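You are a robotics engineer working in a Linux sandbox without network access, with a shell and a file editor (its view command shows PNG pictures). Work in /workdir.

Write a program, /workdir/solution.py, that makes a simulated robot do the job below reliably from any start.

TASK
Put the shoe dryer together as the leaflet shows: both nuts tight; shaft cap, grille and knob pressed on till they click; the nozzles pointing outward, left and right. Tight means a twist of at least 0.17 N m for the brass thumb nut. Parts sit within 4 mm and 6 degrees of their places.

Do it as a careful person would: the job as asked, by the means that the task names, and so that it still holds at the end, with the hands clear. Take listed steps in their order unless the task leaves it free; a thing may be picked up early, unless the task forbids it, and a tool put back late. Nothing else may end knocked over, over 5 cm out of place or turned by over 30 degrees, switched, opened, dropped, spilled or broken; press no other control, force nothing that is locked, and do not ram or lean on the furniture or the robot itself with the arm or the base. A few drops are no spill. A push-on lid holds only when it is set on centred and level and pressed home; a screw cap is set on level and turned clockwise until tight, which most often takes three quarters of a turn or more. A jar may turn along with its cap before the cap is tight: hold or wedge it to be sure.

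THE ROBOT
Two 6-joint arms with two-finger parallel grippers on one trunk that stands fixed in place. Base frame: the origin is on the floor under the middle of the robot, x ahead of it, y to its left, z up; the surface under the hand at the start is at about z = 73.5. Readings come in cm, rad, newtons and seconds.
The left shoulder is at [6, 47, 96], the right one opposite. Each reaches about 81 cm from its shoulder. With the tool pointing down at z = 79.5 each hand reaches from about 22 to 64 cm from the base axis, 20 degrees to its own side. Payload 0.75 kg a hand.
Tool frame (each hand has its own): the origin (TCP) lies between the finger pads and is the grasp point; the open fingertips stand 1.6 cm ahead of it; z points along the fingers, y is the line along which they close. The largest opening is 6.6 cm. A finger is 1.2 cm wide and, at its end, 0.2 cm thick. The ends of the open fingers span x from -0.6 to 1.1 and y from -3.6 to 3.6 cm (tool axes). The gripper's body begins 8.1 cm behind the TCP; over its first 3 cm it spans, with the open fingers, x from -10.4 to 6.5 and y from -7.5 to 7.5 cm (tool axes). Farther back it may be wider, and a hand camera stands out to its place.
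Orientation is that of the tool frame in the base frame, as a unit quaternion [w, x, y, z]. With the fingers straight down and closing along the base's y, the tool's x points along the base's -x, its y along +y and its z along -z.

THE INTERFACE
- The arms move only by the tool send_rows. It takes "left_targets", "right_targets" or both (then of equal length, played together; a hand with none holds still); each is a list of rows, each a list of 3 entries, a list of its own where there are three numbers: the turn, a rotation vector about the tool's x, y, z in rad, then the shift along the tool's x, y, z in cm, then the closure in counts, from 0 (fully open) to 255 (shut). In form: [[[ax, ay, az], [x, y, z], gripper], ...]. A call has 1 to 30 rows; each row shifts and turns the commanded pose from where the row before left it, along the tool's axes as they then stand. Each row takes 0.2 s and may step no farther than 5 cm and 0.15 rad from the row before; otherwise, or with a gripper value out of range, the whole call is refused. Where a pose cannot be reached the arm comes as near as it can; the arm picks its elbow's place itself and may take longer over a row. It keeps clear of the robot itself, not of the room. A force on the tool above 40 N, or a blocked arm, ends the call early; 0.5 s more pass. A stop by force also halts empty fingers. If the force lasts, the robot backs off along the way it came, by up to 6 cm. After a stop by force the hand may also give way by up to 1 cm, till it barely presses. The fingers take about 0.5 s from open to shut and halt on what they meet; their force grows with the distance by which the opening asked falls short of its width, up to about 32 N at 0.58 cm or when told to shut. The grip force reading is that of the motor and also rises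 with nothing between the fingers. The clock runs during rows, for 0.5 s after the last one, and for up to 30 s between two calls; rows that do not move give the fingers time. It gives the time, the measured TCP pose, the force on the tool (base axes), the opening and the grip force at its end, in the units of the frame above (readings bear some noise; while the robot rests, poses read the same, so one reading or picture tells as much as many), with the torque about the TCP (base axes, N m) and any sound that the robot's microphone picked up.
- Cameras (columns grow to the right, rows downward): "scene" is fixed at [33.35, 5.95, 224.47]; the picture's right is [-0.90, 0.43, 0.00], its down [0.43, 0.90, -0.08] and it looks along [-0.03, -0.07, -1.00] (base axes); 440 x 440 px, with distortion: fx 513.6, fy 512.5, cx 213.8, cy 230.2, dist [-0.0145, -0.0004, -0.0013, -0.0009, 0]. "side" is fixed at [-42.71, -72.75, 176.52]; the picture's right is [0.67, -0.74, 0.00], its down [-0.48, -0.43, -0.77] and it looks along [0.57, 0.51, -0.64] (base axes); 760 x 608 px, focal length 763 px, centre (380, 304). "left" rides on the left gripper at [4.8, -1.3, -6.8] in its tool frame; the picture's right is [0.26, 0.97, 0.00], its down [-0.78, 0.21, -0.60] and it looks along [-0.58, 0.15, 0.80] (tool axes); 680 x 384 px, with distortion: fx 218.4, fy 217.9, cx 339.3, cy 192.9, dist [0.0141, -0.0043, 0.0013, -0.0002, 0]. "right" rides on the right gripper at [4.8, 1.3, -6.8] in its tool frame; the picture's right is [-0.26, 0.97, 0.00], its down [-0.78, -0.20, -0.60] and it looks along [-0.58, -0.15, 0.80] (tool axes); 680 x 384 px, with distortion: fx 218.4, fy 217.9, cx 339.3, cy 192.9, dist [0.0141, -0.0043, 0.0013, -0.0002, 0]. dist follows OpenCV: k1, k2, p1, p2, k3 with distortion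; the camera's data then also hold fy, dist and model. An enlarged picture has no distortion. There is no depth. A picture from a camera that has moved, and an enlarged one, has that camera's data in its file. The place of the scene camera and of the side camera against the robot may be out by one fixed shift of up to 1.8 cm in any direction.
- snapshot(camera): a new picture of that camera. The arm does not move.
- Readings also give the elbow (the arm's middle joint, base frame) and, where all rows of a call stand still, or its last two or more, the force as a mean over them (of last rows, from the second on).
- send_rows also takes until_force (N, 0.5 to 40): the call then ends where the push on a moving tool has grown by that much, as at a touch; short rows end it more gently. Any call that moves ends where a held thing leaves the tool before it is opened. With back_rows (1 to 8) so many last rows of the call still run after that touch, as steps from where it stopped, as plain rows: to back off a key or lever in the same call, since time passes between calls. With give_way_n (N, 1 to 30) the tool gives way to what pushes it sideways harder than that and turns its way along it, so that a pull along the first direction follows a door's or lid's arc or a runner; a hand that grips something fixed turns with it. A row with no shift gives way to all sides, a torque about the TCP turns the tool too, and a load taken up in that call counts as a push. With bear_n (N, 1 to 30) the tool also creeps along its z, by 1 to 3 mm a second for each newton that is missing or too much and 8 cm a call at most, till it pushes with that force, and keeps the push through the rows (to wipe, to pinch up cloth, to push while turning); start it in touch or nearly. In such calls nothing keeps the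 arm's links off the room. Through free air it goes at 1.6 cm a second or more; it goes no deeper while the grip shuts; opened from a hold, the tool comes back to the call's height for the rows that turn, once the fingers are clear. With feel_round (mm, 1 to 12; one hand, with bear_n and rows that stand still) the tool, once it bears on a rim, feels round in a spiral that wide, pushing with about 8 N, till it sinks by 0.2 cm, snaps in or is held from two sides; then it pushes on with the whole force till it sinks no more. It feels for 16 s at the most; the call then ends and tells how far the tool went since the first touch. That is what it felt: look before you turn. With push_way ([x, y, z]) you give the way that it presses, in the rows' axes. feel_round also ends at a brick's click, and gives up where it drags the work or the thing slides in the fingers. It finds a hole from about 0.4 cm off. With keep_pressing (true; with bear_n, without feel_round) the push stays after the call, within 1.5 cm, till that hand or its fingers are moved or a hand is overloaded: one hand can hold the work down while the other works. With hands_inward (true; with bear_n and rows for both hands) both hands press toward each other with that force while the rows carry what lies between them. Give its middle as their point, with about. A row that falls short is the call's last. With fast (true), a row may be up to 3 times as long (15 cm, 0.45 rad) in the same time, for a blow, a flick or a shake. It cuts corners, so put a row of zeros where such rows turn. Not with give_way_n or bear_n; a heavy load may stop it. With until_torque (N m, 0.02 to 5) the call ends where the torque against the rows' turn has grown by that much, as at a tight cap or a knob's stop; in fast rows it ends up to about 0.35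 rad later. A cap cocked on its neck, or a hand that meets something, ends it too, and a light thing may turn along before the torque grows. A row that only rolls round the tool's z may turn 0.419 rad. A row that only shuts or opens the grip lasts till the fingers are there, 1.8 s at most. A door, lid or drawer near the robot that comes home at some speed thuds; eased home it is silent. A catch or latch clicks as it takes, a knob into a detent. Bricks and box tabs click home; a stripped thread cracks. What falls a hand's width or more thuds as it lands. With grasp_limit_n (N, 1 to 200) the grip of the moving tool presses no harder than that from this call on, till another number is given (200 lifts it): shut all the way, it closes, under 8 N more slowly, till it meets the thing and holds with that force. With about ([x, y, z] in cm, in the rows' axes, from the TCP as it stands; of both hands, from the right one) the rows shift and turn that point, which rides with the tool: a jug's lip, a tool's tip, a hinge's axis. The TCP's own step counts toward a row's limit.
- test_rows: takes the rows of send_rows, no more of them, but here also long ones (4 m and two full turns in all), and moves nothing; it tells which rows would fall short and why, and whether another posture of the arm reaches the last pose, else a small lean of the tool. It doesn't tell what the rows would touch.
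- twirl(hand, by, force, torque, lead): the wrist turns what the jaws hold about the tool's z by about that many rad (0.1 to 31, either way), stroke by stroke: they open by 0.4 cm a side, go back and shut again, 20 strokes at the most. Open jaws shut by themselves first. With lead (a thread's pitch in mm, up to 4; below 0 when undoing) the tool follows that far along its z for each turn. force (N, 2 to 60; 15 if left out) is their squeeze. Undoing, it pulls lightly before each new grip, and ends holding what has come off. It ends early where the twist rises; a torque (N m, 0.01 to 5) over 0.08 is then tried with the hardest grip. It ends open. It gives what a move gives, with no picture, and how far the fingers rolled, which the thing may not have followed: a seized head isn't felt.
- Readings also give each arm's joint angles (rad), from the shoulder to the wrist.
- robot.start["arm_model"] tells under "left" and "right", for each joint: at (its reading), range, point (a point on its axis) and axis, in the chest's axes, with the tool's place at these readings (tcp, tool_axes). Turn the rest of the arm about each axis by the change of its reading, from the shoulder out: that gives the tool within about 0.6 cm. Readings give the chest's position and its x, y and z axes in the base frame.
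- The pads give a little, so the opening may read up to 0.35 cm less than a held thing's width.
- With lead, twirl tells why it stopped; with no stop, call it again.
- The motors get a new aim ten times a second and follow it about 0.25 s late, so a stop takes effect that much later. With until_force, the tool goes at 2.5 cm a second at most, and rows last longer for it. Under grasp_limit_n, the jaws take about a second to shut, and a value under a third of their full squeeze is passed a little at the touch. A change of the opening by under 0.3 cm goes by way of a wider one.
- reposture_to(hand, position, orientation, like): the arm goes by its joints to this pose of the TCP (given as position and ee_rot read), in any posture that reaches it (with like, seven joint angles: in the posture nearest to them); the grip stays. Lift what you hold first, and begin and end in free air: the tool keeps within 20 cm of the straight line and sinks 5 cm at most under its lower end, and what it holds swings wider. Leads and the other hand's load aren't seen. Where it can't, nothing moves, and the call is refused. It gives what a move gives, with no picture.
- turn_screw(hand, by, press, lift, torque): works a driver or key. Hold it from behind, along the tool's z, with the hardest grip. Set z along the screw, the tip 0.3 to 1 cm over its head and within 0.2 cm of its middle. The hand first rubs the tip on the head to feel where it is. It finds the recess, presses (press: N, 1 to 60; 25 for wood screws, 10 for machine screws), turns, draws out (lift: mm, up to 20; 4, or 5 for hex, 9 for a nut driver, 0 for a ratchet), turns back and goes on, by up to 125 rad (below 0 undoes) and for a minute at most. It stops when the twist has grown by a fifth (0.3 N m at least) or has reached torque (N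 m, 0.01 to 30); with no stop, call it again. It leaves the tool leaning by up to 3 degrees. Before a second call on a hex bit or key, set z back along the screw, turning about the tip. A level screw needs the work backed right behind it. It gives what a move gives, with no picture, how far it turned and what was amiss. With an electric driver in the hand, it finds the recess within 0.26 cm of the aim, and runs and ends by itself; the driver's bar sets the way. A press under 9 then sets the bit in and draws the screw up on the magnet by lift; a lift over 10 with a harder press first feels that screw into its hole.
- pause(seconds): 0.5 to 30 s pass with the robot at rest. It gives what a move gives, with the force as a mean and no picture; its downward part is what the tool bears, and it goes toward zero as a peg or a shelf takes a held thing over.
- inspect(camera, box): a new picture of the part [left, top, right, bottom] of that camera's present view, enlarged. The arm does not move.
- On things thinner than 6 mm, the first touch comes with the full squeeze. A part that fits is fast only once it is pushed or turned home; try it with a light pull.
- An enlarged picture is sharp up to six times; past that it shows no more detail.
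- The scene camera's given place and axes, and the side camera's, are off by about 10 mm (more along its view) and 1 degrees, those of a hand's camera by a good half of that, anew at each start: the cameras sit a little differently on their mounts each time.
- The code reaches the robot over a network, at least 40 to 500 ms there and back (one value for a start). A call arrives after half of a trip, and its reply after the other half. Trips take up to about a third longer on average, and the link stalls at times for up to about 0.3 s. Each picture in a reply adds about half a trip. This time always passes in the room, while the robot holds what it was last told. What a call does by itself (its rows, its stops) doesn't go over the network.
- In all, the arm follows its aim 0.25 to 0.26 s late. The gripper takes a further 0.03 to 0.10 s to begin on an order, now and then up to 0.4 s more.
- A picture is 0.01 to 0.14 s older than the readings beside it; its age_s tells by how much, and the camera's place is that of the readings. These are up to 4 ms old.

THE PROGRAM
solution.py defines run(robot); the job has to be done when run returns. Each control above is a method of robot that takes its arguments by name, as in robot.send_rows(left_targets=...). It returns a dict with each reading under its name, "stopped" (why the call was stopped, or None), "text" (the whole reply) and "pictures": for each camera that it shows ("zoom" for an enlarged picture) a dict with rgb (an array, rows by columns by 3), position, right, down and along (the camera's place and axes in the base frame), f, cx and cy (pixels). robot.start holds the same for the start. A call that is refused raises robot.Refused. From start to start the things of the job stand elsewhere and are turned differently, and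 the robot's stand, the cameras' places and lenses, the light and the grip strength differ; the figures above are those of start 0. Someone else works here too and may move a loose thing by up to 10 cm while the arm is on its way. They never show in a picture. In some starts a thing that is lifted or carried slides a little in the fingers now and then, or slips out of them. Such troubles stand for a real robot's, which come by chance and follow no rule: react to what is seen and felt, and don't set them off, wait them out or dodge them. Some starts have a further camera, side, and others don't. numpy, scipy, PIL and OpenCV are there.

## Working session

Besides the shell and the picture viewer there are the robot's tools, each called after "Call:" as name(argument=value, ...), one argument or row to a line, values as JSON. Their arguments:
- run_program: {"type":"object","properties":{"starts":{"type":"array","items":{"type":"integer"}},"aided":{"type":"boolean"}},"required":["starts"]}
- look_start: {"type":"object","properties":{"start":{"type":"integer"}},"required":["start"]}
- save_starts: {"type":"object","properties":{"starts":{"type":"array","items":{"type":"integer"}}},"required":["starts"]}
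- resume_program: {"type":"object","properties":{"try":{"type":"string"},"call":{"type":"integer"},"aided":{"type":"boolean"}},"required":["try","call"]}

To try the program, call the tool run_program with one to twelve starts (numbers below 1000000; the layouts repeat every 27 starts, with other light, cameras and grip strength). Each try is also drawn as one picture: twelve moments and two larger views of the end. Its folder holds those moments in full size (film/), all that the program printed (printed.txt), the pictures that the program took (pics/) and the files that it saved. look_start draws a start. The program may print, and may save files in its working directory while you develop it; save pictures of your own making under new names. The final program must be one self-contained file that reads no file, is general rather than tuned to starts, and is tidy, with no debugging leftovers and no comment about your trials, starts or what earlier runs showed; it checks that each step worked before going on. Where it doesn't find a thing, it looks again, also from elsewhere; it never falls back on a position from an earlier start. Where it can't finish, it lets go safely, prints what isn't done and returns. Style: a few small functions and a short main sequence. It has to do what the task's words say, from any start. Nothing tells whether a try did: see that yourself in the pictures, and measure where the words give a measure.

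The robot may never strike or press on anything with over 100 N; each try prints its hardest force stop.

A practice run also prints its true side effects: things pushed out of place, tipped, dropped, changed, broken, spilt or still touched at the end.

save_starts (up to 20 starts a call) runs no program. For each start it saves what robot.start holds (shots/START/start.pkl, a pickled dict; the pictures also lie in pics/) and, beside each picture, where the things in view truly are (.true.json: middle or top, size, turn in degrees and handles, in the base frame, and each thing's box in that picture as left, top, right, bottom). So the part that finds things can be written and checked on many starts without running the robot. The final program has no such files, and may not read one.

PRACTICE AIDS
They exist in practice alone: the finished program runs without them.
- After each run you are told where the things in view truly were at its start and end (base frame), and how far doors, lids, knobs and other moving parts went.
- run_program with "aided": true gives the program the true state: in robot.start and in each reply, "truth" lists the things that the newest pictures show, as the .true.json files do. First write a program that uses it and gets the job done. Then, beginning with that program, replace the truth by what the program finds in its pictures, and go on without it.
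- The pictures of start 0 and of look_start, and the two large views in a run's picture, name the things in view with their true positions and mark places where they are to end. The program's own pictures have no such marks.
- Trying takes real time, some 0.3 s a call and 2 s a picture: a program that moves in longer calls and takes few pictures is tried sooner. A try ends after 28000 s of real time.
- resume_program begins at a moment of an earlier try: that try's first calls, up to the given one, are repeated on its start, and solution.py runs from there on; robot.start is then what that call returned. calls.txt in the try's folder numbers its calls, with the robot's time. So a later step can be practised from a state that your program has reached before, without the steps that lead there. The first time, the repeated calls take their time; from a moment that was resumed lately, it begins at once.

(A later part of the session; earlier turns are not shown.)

```bash
cd /workdir && wc -l src/*.py && cat src/a_geom.py src/b_models.py
```

```text
   242 src/a_geom.py
   142 src/b_models.py
   212 src/c_track.py
   160 src/d_chain.py
   195 src/e_arm.py
   194 src/f_find.py
   154 src/g_plan.py
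   279 src/h_bench.py
   243 src/i_cell.py
   287 src/j_hands.py
   153 src/k_job.py
  2261 total
import collections
import functools
import itertools
import math
import re

import cv2
import numpy as np
from scipy.interpolate import CubicSpline
from scipy.spatial import ConvexHull
from scipy.spatial.transform import Rotation

TABLE = 73.5
UP = np.array([0.0, 0.0, 1.0])
DEG = math.pi / 180
inv = np.linalg.inv
norm = np.linalg.norm


# ---------------------------------------------------------------- poses

def pose(place=(0, 0, 0), axes=None):
    T = np.eye(4)
    T[:3, 3] = place
    if axes is not None:
        T[:3, :3] = axes
    return T


def turn(vector):
    return cv2.Rodrigues(np.array(vector, float))[0]


def turn_of(axes):
    return Rotation.from_matrix(axes).as_rotvec()


def cross(a, b):
    return a[..., [1, 2, 0]] * b[..., [2, 0, 1]] - a[..., [2, 0, 1]] * b[..., [1, 2, 0]]


def flat(x, y, z, yaw=0.0):
    return pose((x, y, z), turn((0, 0, yaw)))


def yaw_of(T):
    return math.atan2(T[1, 0] - T[0, 1], T[0, 0] + T[1, 1])


def wrap(angle):
    return (angle + math.pi) % (2 * math.pi) - math.pi


def unit(v):
    return v / np.maximum(norm(v, axis=-1, keepdims=True), 1e-9)


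def carry(T, points):
    return np.asarray(points, float) @ T[:3, :3].T + T[:3, 3]


def shifted(T, shift):
    return pose(T[:3, 3] + shift, T[:3, :3])


def nudged(T, step, pivot):
    """T shifted by step[:3] and turned by step[3:] about pivot."""
    R = turn(step[3:])
    return pose(pivot + step[:3] + R @ (T[:3, 3] - pivot), R @ T[:3, :3])


def offset(T, start, point=(0, 0, 0)):
    """Shift of a body point and turn that lead from start to T."""
    return np.r_[carry(T, point) - carry(start, point), turn_of(T[:3, :3] @ start[:3, :3].T)]


def between(a, b):
    """The shortest turn from direction a to direction b."""
    axis = cross(a, b)
    return turn(unit(axis) * math.atan2(norm(axis), np.dot(a, b)))


def angle_between(a, b):
    return math.atan2(norm(cross(a, b)), np.dot(a, b))


# ---------------------------------------------------------------- shapes

class Hull:
    """A convex solid."""

    def __init__(self, corners, planes=None):
        if planes is None:
            hull = ConvexHull(corners)
            corners = hull.points[hull.vertices]
            planes = np.unique(hull.equations.round(5), axis=0)
        self.corners, self.planes = corners, planes
        self.middle = corners.mean(0)
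        self.radius = norm(corners - self.middle, axis=1).max()

    def moved(self, T):
        normals = self.planes[:, :3] @ T[:3, :3].T
        return Hull(carry(T, self.corners), np.c_[normals, self.planes[:, 3] - normals @ T[:3, 3]])

    def gap(self, points):
        return (points @ self.planes[:, :3].T + self.planes[:, 3]).max(-1)

    def hides(self, points, eye, skin=0.04):
        rays = eye - points
        along = np.clip(((self.middle - points) * rays).sum(1) / (rays * rays).sum(1), 0, 1)
        hidden = norm(points + along[:, None] * rays - self.middle, axis=1) < self.radius
        if hidden.any():
            height = points[hidden] @ self.planes[:, :3].T + self.planes[:, 3] + skin
            rate = rays[hidden] @ self.planes[:, :3].T
            cut = -height / np.where(abs(rate) < 1e-9, 1e-9, rate)
            enter = np.where(rate < 0, cut, 0).max(1)
            hidden[hidden] = np.maximum(enter, 0) < np.where(rate >= 0, cut, 1).min(1)
        return hidden


class Shape:
    """What a thing shows: sharp edges (point, tangent, shade), round sections whose
    outline depends on the view (centre, axis, shade, radius, taper) and solid hulls.
    Shade is 1 where the inner (left) side is the lighter one, -1 the darker, 0 either."""

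    def __init__(self, edges=(), sections=(), hulls=()):
        self.edges = np.reshape(edges, (-1, 7))
        self.sections = np.reshape(sections, (-1, 9))
        self.hulls = list(hulls)

    def __add__(self, other):
        return Shape(np.r_[self.edges, other.edges], np.r_[self.sections, other.sections],
                     self.hulls + other.hulls)

    def moved(self, T):
        def move(rows):
            return np.c_[carry(T, rows[:, :3]), rows[:, 3:6] @ T[:3, :3].T, rows[:, 6:]]
        return Shape(move(self.edges), move(self.sections), [h.moved(T) for h in self.hulls])

    def at(self, *places):
        return sum((self.moved(flat(*p)) for p in places), Shape())

    def corners(self):
        return np.concatenate([h.corners for h in self.hulls] or [self.edges[:, :3]])

    def middle(self):
        return (self.corners.min(0) + self.corners.max(0)) / 2

    def radius(self):
        return norm(self.corners - self.middle, axis=1).max()

    def body(self):
        """Points spread through the inside."""
        points = np.random.default_rng(0).uniform(self.corners.min(0), self.corners.max(0), (1000, 3))
        return points[np.min([h.gap(points) for h in self.hulls], 0) < -0.08][:40]

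    def contours(self, eye):
        """Points and tangents of all edges and outlines, as seen from eye."""
        centre, axis, shade, radius, taper = np.split(self.sections, [3, 6, 7, 8], axis=1)
        rise = ((eye - centre) * axis).sum(1, keepdims=True)
        across = eye - centre - rise * axis
        cos = (radius + taper * rise) / np.maximum(norm(across, axis=1, keepdims=True), 1e-6)
        sin = np.sqrt(np.clip(1 - cos ** 2, 0, 1))
        rows = [self.edges]
        for side in (-1, 1):
            out = cos * unit(across) + side * sin * cross(axis, unit(across))
            point = centre + radius * out
            tangent = unit(cross(eye - point, out - taper * axis))
            rows.append(np.c_[point, tangent, shade][abs(cos[:, 0]) < 0.97])
        return np.concatenate(rows)


def circle(radius, z, shade=0, count=None):
    a = np.linspace(0, 2 * math.pi, count or 16 + 12 * round(radius * 2), endpoint=False)
    return Shape([(radius * math.cos(t), radius * math.sin(t), z, -math.sin(t), math.cos(t), 0, shade) for t in a])


def path(points, shade=0, spacing=0.25):
    shape = Shape()
    for a, b in itertools.pairwise(np.array(points, float)):
        count = max(1, round(norm(b - a) / spacing))
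        shape += Shape([(*(a + (k + 0.5) / count * (b - a)), *unit(b - a), shade) for k in range(count)])
    return shape


def rectangle(x, y, z, shade=0, corner=0.0, spacing=0.25):
    """The level outline from -x to x and -y to y, its corners rounded."""
    angles = np.linspace(0, math.pi / 2, 4 if corner else 1)
    points = [(a * (x - corner) + corner * math.cos(t), b * (y - corner) + corner * math.sin(t), z)
              for k, (a, b) in enumerate([(1, 1), (-1, 1), (-1, -1), (1, -1)]) for t in angles + k * math.pi / 2]
    return path(points + points[:1], shade, spacing)


def solid(*spans):
    return Shape(hulls=[Hull(np.array(list(itertools.product(*spans)), float))])


def block(x, y, low, high, shade=0, spacing=0.25):
    shape = solid((-x, x), (-y, y), (low, high)) + rectangle(x, y, high, shade, 0, spacing)
    for a, b in itertools.product((-x, x), (-y, y)):
        shape += path([(a, b, low), (a, b, high)], 0, spacing)
    return shape


def cone(r0, z0, r1, z1, shade=0, spacing=0.2):
    count = max(1, round((z1 - z0) / spacing))
    steps = (np.arange(count) + 0.5) / count
    sections = [(0, 0, z0 + s * (z1 - z0), 0, 0, 1, shade, r0 + s * (r1 - r0), (r1 - r0) / (z1 - z0)) for s in steps]
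    corners = np.r_[circle(r0, z0, 0, 14).edges, circle(r1, z1, 0, 14).edges][:, :3]
    return Shape(sections=sections, hulls=[Hull(corners)])


def rod(radius, low, high, shade=0, spacing=0.2):
    return cone(radius, low, radius, high, shade, spacing)


def ring(inner, outer, z):
    """A level ring that is lighter than what lies beside it."""
    return circle(inner, z, -1) + circle(outer, z, 1)


def bead(edges, radius, shade=0):
    """A rounded edge whose middle line runs along the given edges."""
    rows = edges.edges
    return Shape(sections=np.c_[rows[:, :6], np.tile((shade, radius, 0), (len(rows), 1))])


def horn(knots, count=28):
    """A bent pipe through the knots (x, z, radius); also the pose of its mouth."""
    curve = CubicSpline(np.linspace(0, 1, len(knots)), knots)
    steps = np.linspace(0, 1, count + 1)
    sections, frames = [], []
    for (x, z, r), (dx, dz, dr) in zip(curve(steps), curve(steps, 1)):
        frames.append(pose((x, 0, z), turn((0, math.atan2(dx, dz), 0))))
        sections.append((x, 0, z, *frames[-1][:3, 2], 0, r, dr / math.hypot(dx, dz)))
    rims = [circle(s[7] - 0.02, 0, 0, 12).moved(T).edges[:, :3] for s, T in zip(sections, frames)]
    hulls = [Hull(np.r_[a, b]) for a, b in itertools.pairwise(rims[::4])]
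    return Shape(sections=sections, hulls=hulls), frames[-1]


# ---------------------------------------------------------------- the parts (cm, origin under the middle)

FEET, RIM, DECK, SPIGOT = 0.2, 6.0, 6.4, 2.0
RINGS = [(9.2, 0), (-9.2, 0)]
GUIDES = [(4.2, 0), (-4.2, 0)]
STUDS = [(0, 5.6), (0, -5.6)]
TIMER = (5.2, -5.2)
SPIGOTS = [(10.2, 4.0), (-10.2, 4.0), (10.2, -4.0), (-10.2, -4.0)]
PEGS = [(x, 0) for x in (-10.65, -3.55, 3.55, 10.65)]
MARKS = {"housing": block(1.49, 1.28, 0.4, 5.12, 1, 0.3).at((5.22, -5.3, 0)),
         "lid": circle(0.435, 0.4, -1).at((*TIMER, 0)), "nut": circle(0.32, 1.56, -1, 30)}
PLATFORM = solid((-20, 17.5), (-61, 61), (76.8, 84.2)) + rod(9, 84.2, 100).at((6, 47, 0), (6, -47, 0))


def at_height(spots, z):
    return [(x, y, z) for x, y in spots]


def pin(radius, low, high, face, shade):
    return rod(radius, low, high - 0.2, shade) + circle(face, high, 1)


def box_shape():
    """The outside of the housing."""
    shape = rectangle(13.35, 7.45, 0.1, -1, 0.9, 0.5) + solid((-13.2, 13.2), (-7.2, 7.2), (0, 0.4))
    for k in (-1, 1):
        shape += solid((-13.0, 13.0), (k * 7.1, k * 7.5), (0.2, 5.85))
        shape += solid((k * 13.1, k * 13.5), (-7.0, 7.0), (0.2, 5.85))
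    return shape


def pins_shape():
    """The studs and the timer's shaft."""
    return (pin(0.24, RIM, 7.85, 0.21, 0).at(*at_height(STUDS, 0))
            + pin(0.295, 5.2, 7.3, 0.21, -1).at((*TIMER, 0)))


def inside_shape():
    """What the open housing shows."""
    corners = [(0.79, 2.72), (0.79, 3.59), (-0.79, 3.59), (-0.79, 2.72), (-0.49, 2.72), (-0.49, 3.31),
               (0.49, 3.31), (0.49, 2.72), (0.79, 2.72)]
    guide = path(at_height(corners, 3.4), 1) + solid((-0.75, 0.75), (3.35, 3.55), (0.4, 3.3))
    return (bead(rectangle(13.3, 7.28, 5.8, 0, 0.65, 0.4), 0.16)
            + ring(2.09, 2.41, 1.5).at(*at_height(RINGS, 0))
            + guide.at(*[(x, y, 0, a) for x, y in GUIDES for a in (0, math.pi)])
            + circle(2.04, 1.53, 1) + pin(0.29, 1.7, 4.75, 0.19, -1)
            + (rod(0.79, 0.4, RIM, -1, 0.4) + circle(0.79, RIM)).at(*at_height(STUDS, 0))
            + MARKS["housing"])


def lid_shape():
    spigot = (rod(1.3, 0.4, 2.15) + cone(1.3, 2.15, 1.19, 2.6) + ring(0.98, 1.19, 2.6) + circle(1.3, 0.4, -1))
    return (solid((-13.5, 13.5), (-7.5, 7.5), (0, 0.4)) + rectangle(13.5, 7.5, 0.4, 1, 0, 0.4)
            + circle(2.37, 0.4, -1) + circle(0.36, 0.4, -1).at(*at_height(STUDS, 0))
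            + MARKS["lid"] + spigot.at(*at_height(SPIGOTS, 0)))


def filter_shape():
    window = (path([(2.8, -0.38, 0.4), (2.8, -0.38, 4.38), (0.2, -0.38, 4.38), (0.2, -0.38, 0.4)], -1, 0.2)
              + path([(0.2, -0.27, 0.4), (2.8, -0.27, 0.4)], -1))
    half = (window.at((0, 0, 0), (-3, 0, 0)) + path([(-3.17, -0.38, 4.77), (3.17, -0.38, 4.77)], 1)
            + path([(3.18, -0.3, 4.78), (3.18, 0.3, 4.78)], 1, 0.06) + path([(3.18, -0.3, 0.02), (3.18, 0.3, 0.02)], 0, 0.06)
            + path([(3.18, -0.38, 4.7), (3.18, -0.38, 0.02), (-3.18, -0.38, 0.02), (-3.18, -0.38, 4.7)]))
    half += solid((2.8, 3.2), (-0.4, 0.4), (0, 4.8))
    return (half.at((0, 0, 0, 0), (0, 0, 0, math.pi)) + solid((-3.2, 3.2), (-0.28, 0.28), (0, 4.8))
            + solid((-3.2, 3.2), (-0.4, 0.4), (4.38, 4.8)))


def grille_shape():
    rings = sum((circle(r, 1.17) for r in (2.19, 1.8, 1.59, 1.2, 0.99, 0.6)), Shape())
    return rod(2.8, 0.28, 1.17) + circle(2.8, 0.28) + circle(2.8, 1.17) + rod(2.3, 0, 0.28) + rings


def tube_shape(height):
    shoulder = height - SPIGOT
    return (rod(1.7, 0, shoulder - 0.04, -1) + circle(1.71, 0, -1) + circle(1.68, shoulder - 0.04)
            + rod(1.3, shoulder, height - 0.3) + circle(1.14, height) + circle(1.03, height, -1))


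def nozzle_shape():
    pipe, mouth = horn([(-0.03, 2.4, 1.74), (0.275, 4.1, 1.59), (1.125, 5.165, 1.484),
                        (2.67, 5.93, 1.287), (4.21, 6.455, 1.036)])
    opening = circle(0.87, 0.03, -1, 40) + circle(0.98, 0.03, 0, 40)
    return pipe + opening.moved(mouth) + rod(1.72, 0, 2.4) + circle(1.72, 0)


SHAPES = {
    "housing": box_shape() + pins_shape() + inside_shape(),
    "closed housing": box_shape() + pins_shape() + lid_shape().at((0, 0, RIM)),
    "lid": lid_shape(),
    "fan": (Shape(hulls=rod(2.7, 0, 2.2).hulls) + ring(2.09, 2.7, 2.2) + ring(0.35, 0.7, 2.2)
            + circle(2.68, 0) + circle(2.7, 2.0, 1)),
    "cap": (rod(0.7, 0, 1.2, 0, 0.1) + circle(0.7, 0, 0, 40) + circle(0.7, 1.2, 0, 40)
            + cone(0.7, 1.2, 0.37, 1.5) + circle(0.37, 1.5, 1, 30)),
    "filter": filter_shape(),
    "pot": rod(2.0, 0, 4.0) + circle(1.99, 0.05) + bead(circle(1.8, 3.97), 0.2) + Shape(hulls=rod(1.85, 4, 4.2).hulls),
    "nut": (rod(1.19, 0.66, 1.56, 0, 0.1) + circle(1.19, 0.66, 0, 50) + circle(1.17, 1.56, 0, 70) + MARKS["nut"]
            + Shape(hulls=rod(0.55, 0, 0.66).hulls)),
    "grille": grille_shape(),
    "knob": rod(1.2, 0, 1.35, 0, 0.1) + circle(1.19, 0, 0, 50) + circle(1.14, 1.46, 1, 70),
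    "long tube": tube_shape(14.2),
    "short tube": tube_shape(8.2),
    "nozzle": nozzle_shape(),
    "rack": block(12.6, 2.4, 0, 0.8, 1, 0.4) + (rod(1.1, 0.8, 2.0) + circle(1.1, 2.0)).at(*at_height(PEGS, 0)),
    "stand": block(2.7, 3.8, 0, 2.4),
}


def finger_edges(width):
    """The fingers' outline as the hand camera sees it, in the tool frame."""
    shape = Shape()
    for k in (-1, 1):
        corners = [(1.49, 1.58, -1.5), (0.89, 0.15, 1.6), (0.89, 0, 1.6), (-0.12, 0, 1.6), (-2.09, 0.56, -4)]
        shape += path([(x, k * (width / 2 + y), z) for x, y, z in corners], -k, 0.12)
    return shape


FINGER = np.array([(1.6, -0.15, 0.9, 0, 0.2), (-1.5, -1.25, 1.5, 0.3, 1.6),
                   (-5.5, -2.9, 3.1, 0.7, 3.1), (-8.1, -3, 3, 0.9, 3.1)])
PALM = [((-3, 3), (-8.2, 8.2), (-11, -8)), ((-11, -3), (-2.9, 2.9), (-14.5, -9.6)),
        ((3, 6.7), (-2.7, 2.7), (-11, -6.5)), ((-3.8, 3.8), (-3.8, 3.8), (-24, -11))]
PALM_HULLS = [solid(*spans).hulls[0] for spans in PALM]


def finger_hulls(width, margin=0.0):
    return [Hull(np.array([(x, k * (width / 2 + y), z + margin) for z, x0, x1, y0, y1 in FINGER
                           for x in (x0 - margin, x1 + margin) for y in (y0 - margin, y1 + margin)])) for k in (-1, 1)]


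@functools.cache
def hand_points(width):
    """Points on the skin of the hand, in the tool frame; the fingers come first."""
    points = []
    for z in (1.6, 1.1, 0.5, -0.2, -1, -2, -3.2, -4.5, -6):
        x0, x1, y0, y1 = (np.interp(-z, -FINGER[:, 0], column) for column in FINGER.T[1:])
        points += [(x, k * (width / 2 + y), z) for x in np.linspace(x0, x1, 3) for y in (y0, y1) for k in (-1, 1)]
    for spans in PALM:
        grid = itertools.product(*[np.linspace(a, b, 2 + int((b - a) / 2.8)) for a, b in spans])
        points += [p for p in grid if any(v in span for v, span in zip(p, spans))]
    return np.array(points)
```

```bash
cd /workdir && cat src/c_track.py src/d_chain.py
```

```text
# ---------------------------------------------------------------- fitting shapes to pictures

PAD = 48


class Lens:
    """A pinhole camera at a pose."""

    def __init__(self, picture, camera):
        self.f, self.centre = picture["f"], np.array([picture["cx"], picture["cy"]])
        self.size, self.camera, self.eye = np.array(picture["rgb"].shape[1::-1]), camera, camera[:3, 3]

    def local(self, points):
        return (points - self.camera[:3, 3]) @ self.camera[:3, :3]

    def pixels(self, points):
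        p = self.local(points)
        return self.centre + self.f * p[..., :2] / np.maximum(p[..., 2:], 0.1)

    def inside(self, points, margin=3):
        at = self.pixels(points)
        return ((at > margin) & (at < self.size - 1 - margin)).all(-1) & (self.local(points)[..., 2] > 1)

    def on_level(self, pixels, z):
        """Where the rays of these pixels meet the height z."""
        flat_rays = (np.asarray(pixels, float) - self.centre) / self.f
        rays = flat_rays @ self.camera[:3, :2].T + self.camera[:3, 2]
        return self.camera[:3, 3] + rays * (z - self.camera[2, 3]) / np.minimum(rays[..., 2:], -0.05)


class View(Lens):
    """An undistorted picture, its camera's pose and the solids that block it."""

    def __init__(self, picture, camera, blockers=()):
        super().__init__(picture, camera)
        self.rgb, self.blockers, self.maps = np.ascontiguousarray(picture["rgb"]), list(blockers), {}
        light = cv2.GaussianBlur(np.log(self.rgb.astype(np.float32) + 20), (0, 0), 0.9)
        gx, gy = (cv2.Sobel(light, -1, a, 1 - a, scale=1 / 8) for a in (1, 0))
        mean = np.full((1, 3), 1 / 3)
        self.tensor = cv2.merge([cv2.transform(g, mean) for g in (gx * gx, gx * gy, gy * gy)])
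        self.slope = cv2.merge([cv2.transform(g, mean) for g in (gx, gy)])
        self.faint = max(0.018, 3.0 * math.sqrt(np.median(self.tensor[::4, ::4, 0])))

    def free(self, points):
        seen = self.inside(points)
        if seen.any():
            aim = unit(points[seen].mean(0) - self.eye)
            spread = math.acos(min(1, (unit(points[seen] - self.eye) @ aim).min()))
            for hull in self.blockers:
                way = hull.middle - self.eye
                far = math.sqrt(way @ way)
                if far < hull.radius or math.acos(min(1, way @ aim / far)) < spread + math.asin(hull.radius / far):
                    seen[seen] = ~hull.hides(points[seen], self.eye)
        return seen

    def visible(self, shape, T, most=1200):
        """The contour samples of the shape at T (in its own frame) that this view shows."""
        eye = carry(inv(T), self.camera[:3, 3])
        rows = shape.contours(eye)
        rows = rows[self.free(carry(T, rows[:, :3]))]
        rows = rows[abs((unit(rows[:, :3] - eye) * rows[:, 3:6]).sum(1)) < 0.996]
        rows = rows[np.linspace(0, len(rows) - 1, min(len(rows), most)).astype(int)]
        for hull in shape.hulls:
            rows = rows[~hull.hides(rows[:, :3], eye)]
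        return rows

    def project(self, rows, T):
        points = carry(T, rows[:, :3])
        at = self.pixels(points)
        along = unit(self.pixels(points + 0.01 * rows[:, 3:6] @ T[:3, :3].T) - at)
        return points, at, np.c_[-along[:, 1], along[:, 0]]

    def sample(self, image, at):
        at = at.astype(np.float32)
        return cv2.remap(image, at[..., 0], at[..., 1], cv2.INTER_LINEAR)

    def contrast(self, tensor, nx, ny):
        """Edge contrast across the normal (nx, ny), less that along it."""
        across = nx * nx * tensor[..., 0] + 2 * nx * ny * tensor[..., 1] + ny * ny * tensor[..., 2]
        along = tensor[..., 0] + tensor[..., 2] - across
        return np.sqrt(np.maximum(across - 3 * along, 0))

    def nearest_edges(self, at, normals, shades, reach):
        """Per sample: the signed distance to the likeliest edge, and its strength."""
        steps = np.arange(-reach - 1, reach + 2)
        spots = at[:, None] + steps[:, None] * normals[:, None]
        along = 1.5 * np.c_[normals[:, 1], -normals[:, 0]][:, None]
        tensor = sum(self.sample(self.tensor, spots + k * along) for k in (-1, 0, 1)) / 3
        c = self.contrast(tensor, normals[:, :1], normals[:, 1:])
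        left, mid, right = c[:, :-2], c[:, 1:-1], c[:, 2:]
        rise = (self.sample(self.slope, spots[:, 1:-1]) * normals[:, None]).sum(2) * shades[:, None]
        strength = (mid / (mid + 0.5 * self.faint)) ** 2 * ((mid > left) & (mid >= right) & (rise <= 0))
        best = np.arange(len(at)), (strength * np.exp(-(steps[1:-1] / (1.3 * reach)) ** 2)).argmax(1)
        fine = 0.5 * (left - right)[best] / np.minimum((left - 2 * mid + right)[best], -1e-9)
        return steps[1:-1][best[1]] + np.clip(fine, -0.5, 0.5), strength[best]

    def edge_maps(self, cell):
        """Coarse, padded maps of edge strength for eight directions."""
        if cell not in self.maps:
            maps = []
            for a in np.arange(8) * math.pi / 8:
                c = self.contrast(self.tensor, math.cos(a), math.sin(a))
                c = cv2.dilate(c * c / (c * c + 2 * self.faint ** 2), np.ones((cell + 1, cell + 1)))
                maps.append(np.pad(cv2.GaussianBlur(c[cell // 2::cell, cell // 2::cell], (0, 0), 0.6), PAD))
            self.maps[cell] = maps
        return self.maps[cell]

    def best_shifts(self, shape, T, reach, count, paint=None):
        """Scores and poses, shifted across the view by up to reach cm, where the edges
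        match best; with a paint mask, also where the body lies on that paint."""
        rows = self.visible(shape, T, 160)
        if len(rows) < 12:
            return []
        points, at, normals = self.project(rows, T)
        scale = self.f / self.local(points)[:, 2].mean()
        cell = int(np.clip(math.sqrt(reach * scale) / 2, 2, 8))
        n = min(math.ceil(reach * scale / cell), PAD - 2)
        maps, bins = self.edge_maps(cell), direction_bins(normals)
        corners = (at // cell).astype(int) + PAD - n
        score = sum(maps[b][v:v + 2 * n + 1, u:u + 2 * n + 1] for b, (u, v) in zip(bins, corners)) / len(at)
        if paint is not None:
            grid = cell * np.stack(np.meshgrid(*[np.arange(-n, n + 1)] * 2), -1).reshape(-1, 2)
            body = self.sample(paint, self.pixels(carry(T, shape.body))[:, None] + grid)
            score *= body.mean(0).reshape(score.shape) ** 0.5
        peaks = np.argwhere(score == cv2.dilate(score, np.ones((5, 5))))
        peaks = peaks[np.argsort(-score[tuple(peaks.T)])[:count]]
        middle = points.mean(0)
        aims = middle + (peaks[:, ::-1] - n) @ self.camera[:3, :2].T * cell / scale
        return [(score[tuple(p)], pose(self.eye, between(middle - self.eye, aim - self.eye)) @ pose(-self.eye) @ T)
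                for p, aim in zip(peaks, aims)]

    def best_slides(self, shape, T, reach):
        """Scores and poses, slid on the table by up to reach cm and turned, where the edges match best."""
        rows, maps, found = self.visible(shape, T, 120), np.array(self.edge_maps(6)), []
        steps = np.arange(-reach, reach + 0.1, 0.4)
        shifts = np.stack(np.meshgrid(steps, steps, [0]), -1).reshape(-1, 3)
        for yaw in np.arange(-2.5 * reach, 2.5 * reach + 1, 2.5) * DEG if len(rows) > 12 else []:
            S = T @ flat(0, 0, 0, yaw)
            points, _, normals = self.project(rows, S)
            at = np.clip(self.pixels(points + shifts[:, None]) // 6, -1, self.size // 6 + 1).astype(int) + PAD
            score = maps[direction_bins(normals), at[..., 1], at[..., 0]].mean(1)
            found += [(score[k], shifted(S, shifts[k])) for k in np.argsort(-score)[:12]]
        return found


def direction_bins(normals):
    return np.round(np.arctan2(normals[:, 1], normals[:, 0]) * 8 / math.pi).astype(int) % 8


def distinct(guesses, count):
    """The best of these scored poses, without near repeats."""
    kept = []
    for score, T in sorted(guesses, key=lambda guess: -guess[0]):
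        if len(kept) < count and all(norm(T[:3, 3] - S[:3, 3]) > 0.6 or norm(T[:3, :3] - S[:3, :3]) > 0.3 for _, S in kept):
            kept.append((score, T))
    return kept


class Fit:
    """A fitted pose, the share of its edges that were found, and its covariance about the middle."""

    def __init__(self, T, score=0.0, count=0, cover=np.eye(6) * 99, middle=(0, 0, 0)):
        self.T, self.score, self.count, self.cover, self.middle = T, score, count, cover, middle
        self.spread = np.sqrt(np.diag(cover))


def doubt(shift, tilt, axes=np.eye(3)):
    """Information matrix for a pose known to shift (cm) and tilt (degrees) along axes."""
    sigma = np.r_[np.broadcast_to(shift, 3), np.broadcast_to(tilt, 3) * DEG]
    frame = np.kron(np.eye(2), axes)
    return frame @ np.diag(sigma ** -2.0) @ frame.T


def edge_equations(view, rows, T, pivot, reach):
    points, at, normals = view.project(rows, T)
    miss, strength = view.nearest_edges(at, normals, rows[:, 6], reach)
    p = view.local(points)
    pull = np.c_[normals, -(normals * p[:, :2]).sum(1) / p[:, 2]] * (view.f / p[:, 2:]) @ view.camera[:3, :3].T
    return np.c_[pull, cross(points - pivot, pull)], miss, strength, view.f / p[:, 2]


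def refine(shape, views, T, prior, information, reaches=(9, 6, 4, 3, 2, 2)):
    """Move T till the shape's edges lie on those of the views."""
    middle = shape.middle
    for k, reach in enumerate(reaches):
        if k % 2 == 0:
            seen = [(v, rows) for v in views for rows in [v.visible(shape, T)] if len(rows) > 5]
        if not seen:
            return Fit(T)
        pivot = carry(T, middle)
        parts = [edge_equations(v, rows, T, pivot, reach) for v, rows in seen]
        J, miss, strength, scale = (np.concatenate(p) for p in zip(*parts))
        noise = np.hypot(0.6, 0.012 * scale)
        drift, step = offset(T, prior, middle), np.zeros(6)
        for width in (0.6 * reach, 0.35 * reach, 0.2 * reach):
            weight = strength / (1 + ((miss - J @ step) / np.hypot(width, noise)) ** 2) ** 2
            weight *= 0.15 / (noise ** 2 + 0.01 * reach ** 2)
            H = J.T @ (J * weight[:, None]) + information
            step = np.linalg.solve(H, J.T @ (weight * miss) - information @ drift)
        T = nudged(T, step, pivot)
    score = np.mean(strength * np.exp(-0.5 * ((miss - J @ step) / (1.6 * noise)) ** 2))
    return Fit(T, score, len(miss), inv(H), middle)


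def locate(shape, views, prior, information, reach=0.0, tries=3):
    """The best fit within about reach cm of the prior pose."""
    starts = [prior] + ([T for _, T in views[0].best_shifts(shape, prior, reach, tries)] if reach else [])
    fits = [refine(shape, views, T, prior, information) for T in starts]
    most = max(f.count for f in fits)
    return max(fits, key=lambda f: f.score * min(1, f.count / (0.6 * most + 1)))


# ---------------------------------------------------------------- kinematics and calibration

SIDES = ("left", "right")
REACH = 59.9
JOINTS_LOW = np.array([-1.9, -1.2, 0, -2.0, 0.18, -2.85])
JOINTS_HIGH = np.array([1.9, 1.205, 2.85, 2.0, 2.08, 2.85])


def about_y(a):
    c, s = math.cos(a), math.sin(a)
    return np.array([[c, 0, s], [0, 1, 0], [-s, 0, c]])


def about_z(a):
    c, s = math.cos(a), math.sin(a)
    return np.array([[c, -s, 0], [s, c, 0], [0, 0, 1]])


def camera_pose(picture):
    u, _, v = np.linalg.svd(np.c_[picture["right"], picture["down"], picture["along"]])
    return pose(picture["position"], u @ v)


def read_pose(reply, side):
    w, x, y, z = reply[side + "_ee_rot"]
    return pose(reply[side + "_position"], Rotation.from_quat([x, y, z, w]).as_matrix())


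class Chain:
    """One arm's geometry, in the angles swing, shoulder, elbow, roll, pitch and spin."""

    def __init__(self, start, side):
        model = start["arm_model"][side]
        _, shoulder, _, elbow, _, wrist, _ = np.array(model["point"])
        self.shoulder = shoulder + start["chest position"]
        self.upper, self.lower, self.hand = norm(elbow - shoulder), norm(wrist - elbow), norm(model["tcp"] - wrist)
        self.bend = angle_between(UP, elbow - shoulder) - model["at"][1]

    def links(self, q):
        """Elbow, wrist and tool pose."""
        swing = about_z(q[0])
        elbow = self.shoulder + self.upper * (swing @ about_y(q[1] + self.bend))[:, 2]
        forearm = swing @ about_y(q[1] + q[2])
        wrist = elbow + self.lower * forearm[:, 2]
        axes = forearm @ about_z(q[3]) @ about_y(q[4]) @ about_z(q[5])
        return elbow, wrist, pose(wrist + self.hand * axes[:, 2], axes)

    def tool(self, q):
        return self.links(q)[2]

    def levers(self, q, point):
        """How a point of the tool moves with each joint."""
        return np.array([carry(self.tool(q + d), point) - carry(self.tool(q), point) for d in np.eye(6) * 1e-5]) / 1e-5

    def wrist(self, T):
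        """Where the wrist is from the shoulder; like joints, it takes one pose or many."""
        return T[..., :3, 3] - self.hand * T[..., :3, 2] - self.shoulder

    def joints(self, T):
        x, y, z = np.moveaxis(self.wrist(T), -1, 0)
        square = x * x + y * y + z * z - self.upper ** 2 - self.lower ** 2
        knee = np.arccos(np.clip(square / (2 * self.upper * self.lower), -1, 1))
        lift = np.arctan2(self.lower * np.sin(knee), self.upper + self.lower * np.cos(knee))
        swing, upper = np.arctan2(y, x), np.arctan2(np.hypot(x, y), z) - lift
        c, s, down, out = np.cos(swing), np.sin(swing), np.cos(upper + knee), np.sin(upper + knee)
        forearm = np.stack([c * down, s * down, -out, -s, c, 0 * c, c * out, s * out, down], -1)
        M = forearm.reshape(*np.shape(c), 3, 3) @ T[..., :3, :3]
        return np.stack([swing, upper - self.bend, knee + self.bend, np.arctan2(M[..., 1, 2], M[..., 0, 2]),
                         np.arccos(np.clip(M[..., 2, 2], -1, 1)), np.arctan2(M[..., 2, 1], -M[..., 2, 0])], -1)

    def forearm(self, T):
        """Points along the underside of the forearm."""
        q = self.joints(T)
        swing, drop = q[..., None, 0], q[..., None, 1] + self.bend
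        elbow = self.upper * np.stack([np.cos(swing) * np.sin(drop), np.sin(swing) * np.sin(drop), np.cos(drop)], -1)
        return self.shoulder - 4 * UP + elbow + np.linspace(0, 1, 7)[:, None] * (self.wrist(T)[..., None, :] - elbow)

    def strain(self, T):
        """How awkward a pose is for the arm: infinite where it is out of reach."""
        q, far = self.joints(T), norm(self.wrist(T), axis=-1)
        room = np.minimum(q - JOINTS_LOW, JOINTS_HIGH - q).min(-1)
        cost = 0.6 * np.maximum(far - 57, 0) + 0.1 * np.maximum(25 - far, 0)
        cost += 6 * np.maximum(0.3 - room, 0) + 60 * np.maximum(0.05 - room, 0)
        return np.where((room > 0) & (far < REACH), cost, np.inf)


class Calibration:
    """A Kalman filter for the joints' errors, the cameras' mounts and the housing's place."""

    SLOTS = {"left": 0, "right": 15, "scene": 30}

    def __init__(self, start):
        self.chains = {side: Chain(start, side) for side in SIDES}
        self.mounts = {name: camera_pose(picture) for name, picture in start["pictures"].items()}
        for side in SIDES:
            self.mounts[side] = inv(read_pose(start, side)) @ self.mounts[side]
        self.forget()

    def forget(self):
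        arm = np.r_[0.6, 0.6, 0.9, np.array([0.7] * 3 + [1.3, 0.7, 0.7, 3.2, 2.5, 4.5, 0.4, 0.5, 0.4]) * DEG]
        fixed = [1.2] * 3 + [1.2 * DEG] * 3
        self.state, self.cover = np.zeros(39), np.diag(np.r_[arm, arm, fixed, 9, 9, 1] ** 2)
        self.cover[[6, 9, 21, 24], [9, 6, 24, 21]] = -0.7 * arm[6] * arm[9]
        self.settled = False

    def errors(self, side, q, state=None):
        """How far the joints truly lie from their readings: zero errors and sag."""
        x = (self.state if state is None else state)[self.SLOTS[side] + 6:]
        pitch = q[1] + q[2]
        sag = (0, x[6] * math.sin(q[1] + 0.2), x[7] * math.sin(pitch), 0, x[8] * math.sin(pitch + q[4]), 0)
        return x[:6] + sag

    def mount(self, name, state=None):
        x = (self.state if state is None else state)[self.SLOTS[name]:]
        return self.mounts[name] @ pose(x[:3], turn(x[3:6]))

    def camera(self, name, q=None, state=None):
        if name not in SIDES:
            return self.mount(name, state)
        return self.chains[name].tool(q + self.errors(name, q, state)) @ self.mount(name, state)

    def housing(self, state=None):
        x, y, yaw = (self.state if state is None else state)[-3:]
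        return flat(x, y, TABLE + FEET, yaw)

    def doubt_housing(self, shift, yaw, T=None):
        if T is not None:
            self.state[-3:] = *T[:2, 3], yaw_of(T)
        self.cover[-3:, -3:] += np.diag([shift ** 2, shift ** 2, yaw ** 2])

    def update(self, miss, cover, most=np.inf):
        """Take in a measurement whose miss(state) should be zero, unless it is too unlikely."""
        x = self.state.copy()
        for _ in range(2):
            here = miss(x)
            J = np.array([miss(x + d) - here for d in np.eye(len(x)) * 1e-5]).T / 1e-5
            news, spread = J @ (x - self.state) - here, J @ self.cover @ J.T + cover
            surprise = math.sqrt(news @ np.linalg.solve(spread, news))
            gain = self.cover @ J.T @ inv(spread + cover * max(0, surprise - 3.5) ** 2)
            x = self.state + gain @ news
        if surprise < most:
            self.state, self.cover = x, self.cover - gain @ J @ self.cover
        return surprise < most

    def see_housing(self, name, q, view, fit):
        """Take in a sighting of the housing; once all is settled, one that does not fit means that it has slid."""
        def miss(x):
            return offset(self.camera(name, q, x) @ inv(view.camera) @ fit.T, self.housing(x), fit.middle)

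        cover = 4 * fit.cover + inv(doubt(0.04, 0.12))
        if not self.update(miss, cover, 4 if self.settled else np.inf):
            self.doubt_housing(1.0, 3 * DEG)
            self.update(miss, cover)

    def see_fingers(self, side, view, fit):
        seen = inv(view.camera) @ fit.T
        self.update(lambda x: offset(self.mount(side, x) @ seen, np.eye(4), fit.middle),
                    4 * fit.cover + inv(doubt(0.02, 0.15)))
```

```bash
cd /workdir && cat src/e_arm.py
```

```text
# ---------------------------------------------------------------- moving and looking

OPEN = 6.6
STIFFNESS = np.array([300, 320, 170, 65, 65, 65]) * 100
STRIDE = np.array([3.5, 3.5, 4, 4, 4, 5.5]) * DEG


class Trouble(Exception):
    """A step that did not work out; lost is a thing whose place is no longer known."""

    def __init__(self, text, lost=None):
        super().__init__(text)
        self.lost = lost


def closure_for(width):
    return round(255 * float(np.clip(1 - width / OPEN, 0, 1)))


def steps_between(a, b, size):
    count = max(1, math.ceil(np.max(np.abs(b - a) / size)))
    return [a + (b - a) * k / count for k in range(1, count + 1)]


def line(start, end, spacing):
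    step = offset(end, start)
    count = max(1, math.ceil(norm(step[:3]) / spacing), math.ceil(norm(step[3:]) / 0.14))
    return [nudged(start, step * k / count, start[:3, 3]) for k in range(1, count + 1)]


def zoom_box(view, middle, radius):
    """The part of a view that holds a ball, or None where enlarging gains little."""
    half = max(radius * view.f / max(view.local(middle)[2], 1), view.size[1] / 12) * view.size / view.size[1]
    if half[1] > 0.4 * view.size[1]:
        return None
    at = np.clip(view.pixels(middle), half, view.size - 1 - half)
    return [int(v) for v in np.round(np.r_[at - half, at + half])]


class Arm:
    """One arm. Poses given to it and by it are true ones; joint angles are as read."""

    def __init__(self, robot, side, calibration):
        self.robot, self.side, self.calibration = robot, side, calibration
        self.chain, self.lens = calibration.chains[side], robot.start["pictures"][side]
        self.lag, self.stiction = np.zeros(6), np.array([0.13, 1.2, 0.3, 0.15, 0.22, 0.15]) * DEG
        self.closure, self.load, self.held, self.match, self.snapped = 0, None, None, 0.0, False
        self.note(robot.start)

    def note(self, reply):
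        self.reply = reply
        self.q = self.chain.joints(read_pose(reply, self.side))
        self.width = reply[self.side + "_grip_width"]
        self.force = np.array(reply[self.side + "_contact_force"])
        self.twist = -np.dot(reply[self.side + "_moment"], self.chain.tool(self.q)[:3, 2])
        for sound in re.findall("snap|click|pop", " ".join(re.findall("heard:.*", reply["text"]))):
            self.snapped = sound != "pop"
        if self.load:
            self.load.T = self.tool() @ self.held

    def tool(self, q=None):
        q = self.q if q is None else q
        return self.chain.tool(q + self.calibration.errors(self.side, q))

    def joints_for(self, T):
        q = self.chain.joints(T)
        return q - self.calibration.errors(self.side, q - self.calibration.errors(self.side, q))

    def send(self, aims, **options):
        """Send the commanded poses that follow the present one as rows."""
        rows, last = [], self.chain.tool(self.q + self.lag)
        for aim in aims:
            for T in line(last, aim, 4.5):
                step, last = inv(last) @ T, T
                rows.append([turn_of(step[:3, :3]).tolist(), step[:3, 3].tolist(), self.closure])
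        for k in range(0, len(rows), 30):
            if self.play_rows(rows[k:k + 30], **options):
                break
        return self.reply["stopped"]

    def play_rows(self, rows, **options):
        self.note(self.robot.send_rows(**{self.side + "_targets": rows}, **options))
        if self.load and self.width < 0.7 * GRIPS[self.load.kind].width - 0.4:
            thing, self.load, self.lag = self.load, None, np.zeros(6)
            raise Trouble(f"the {thing.kind} is not in the fingers", thing)
        return self.reply["stopped"]

    def play(self, q):
        """How far each joint's aim has to lead before friction lets it follow."""
        lever = norm(self.chain.links(q)[1][:2] - self.chain.shoulder[:2])
        return self.stiction * (1, 0.23 + 0.0154 * lever, 1, 1, 1, 1)

    def follow(self, path, **options):
        """Go through these joint angles, leading each joint by its play."""
        lag, last, run, aims = self.lag, self.q, np.zeros(6), [self.chain.tool(self.q + self.lag)]
        for q in path:
            run, play = np.where(run * (q - last) >= 0, run, 0) + q - last, self.play(q)
            lag = lag.clip(-play, play)
            lag = lag + (np.sign(run) * play - lag) * np.clip(abs(run) / (0.12 * DEG) - 0.3, 0, 1)
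            aims.append(self.chain.tool(q + lag))
            last = q
        stopped = self.send(aims[1:], **options)
        if stopped and "row's line" not in self.reply["text"]:
            self.lag = np.zeros(6)
        elif stopped:
            way = unit(aims[-1][:3, 3] - aims[-2][:3, 3])
            here = self.chain.tool(self.q)[:3, 3]
            aim = min(aims[1:], key=lambda T: norm(T[:3, 3] - here))
            self.lag = self.chain.joints(shifted(aim, way * (way @ (here - aim[:3, 3])))) - self.q
        else:
            reversed_ = (abs(run) > 1.5 * DEG) & (self.lag * np.sign(run) < -0.6 * play)
            self.stiction += 0.15 * reversed_ * np.clip((last - self.q) * np.sign(run), -self.stiction, 0.5 * DEG)
            self.lag = np.where(abs(run) > DEG, lag, np.clip(last + lag - self.q, -play, play))
        return stopped

    def lead(self, change):
        """Change the joints' aims by this much."""
        aim = self.q + self.lag + change
        self.lag = np.zeros(6) if self.send([self.chain.tool(aim)]) else aim - self.q

    def nudge(self, step, pivot):
        self.lead(self.joints_for(nudged(self.tool(), step, pivot)) - self.joints_for(self.tool()))

    def bear(self, force, point):
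        """One step toward bearing on a point of the tool with this force and no other."""
        self.lead(0.7 * self.chain.levers(self.q, point) @ (self.force - force) / STIFFNESS)

    def relax(self):
        self.lead(-self.lag)

    def glide(self, T, spacing=2.0, **options):
        return self.follow([self.joints_for(P) for P in line(self.tool(), T, spacing)], **options)

    def swing(self, T):
        return self.follow(steps_between(self.q, self.joints_for(T), STRIDE))

    def pivoted(self, q, point, place):
        """These joint angles, with the wrist bent to bring a point of the tool over a place."""
        levers = self.chain.levers(q, point)[3:5, :2]
        return q + np.r_[0, 0, 0, np.linalg.solve(levers.T, (place - carry(self.tool(q), point))[:2]), 0]

    def sweep(self, spin, point, place, **options):
        """Turn the last joint to this angle while the wrist keeps a point of the tool over a place."""
        path = steps_between(self.q, np.r_[self.q[:5], spin], 0.131)
        return self.follow([self.pivoted(q, point, place) for q in path], **options)

    def ease(self, T, force):
        """Go straight to T unless something holds the tool back; tell how far is left."""
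        for _ in range(4):
            before = norm((T - self.tool())[:3, 3])
            stopped = self.glide(T, 0.5, until_force=force)
            left = norm((T - self.tool())[:3, 3])
            print("   ease", round(before, 2), "left", round(left, 2), self.force, str(stopped)[:40])  #dbg
            if left < 0.2 or stopped and before - left < 0.25:
                break
        return left

    def grip(self, width):
        self.closure = closure_for(width)
        self.play_rows([[[0, 0, 0], [0, 0, 0], self.closure]] * 2)

    def hulls(self, q):
        """Solids that stand for the hand and the arm."""
        elbow, wrist, tool = self.chain.links(q)
        hulls = [hull.moved(tool) for hull in finger_hulls(self.width, 0.5) + PALM_HULLS]
        for a, b in ((self.chain.shoulder, elbow), (elbow, wrist)):
            hulls += rod(5, -4, norm(b - a) + 4).moved(pose(a, between(UP, b - a))).hulls
        return hulls

    def camera(self):
        return self.calibration.camera(self.side, self.q)

    def look(self, middle=None, radius=None, kind=View):
        """The hand camera's whole view, or the enlarged part round a ball."""
        height, width = self.lens["rgb"].shape[:2]
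        box = None if middle is None else zoom_box(Lens(self.lens, self.camera()), middle, radius)
        picture = self.robot.inspect(camera=self.side, box=box or [0, 0, width, height])["pictures"]["zoom"]
        fingers = finger_hulls(self.width + 0.3 * bool(self.load), 0.1)
        return kind(picture, self.camera(), [hull.moved(self.tool()) for hull in fingers])

    def find_fingers(self):
        """Measure how the camera sits on the hand."""
        for radius, reach, depths in ((99, 1.5, np.arange(-5, 6) * 0.5), (3.5, 0.2, [0])):
            shape, tool = finger_edges(self.width), self.tool()
            view = self.look(carry(tool, (0, 0, 1)), radius)
            view.blockers = []
            fits = [locate(shape, [view], shifted(tool, d * view.camera[:3, 2]), doubt(0.6, 0.8), reach) for d in depths]
            fit = refine(shape, [view], max(fits, key=lambda f: f.score).T, tool, doubt(0.6, 0.8))
            print(self.side, "fingers", round(fit.score, 2), offset(fit.T, tool, (0, 0, 1.6))[:3])  #dbg
            if fit.score < 0.66:
                return False
            self.calibration.see_fingers(self.side, view, fit)
        return True
```

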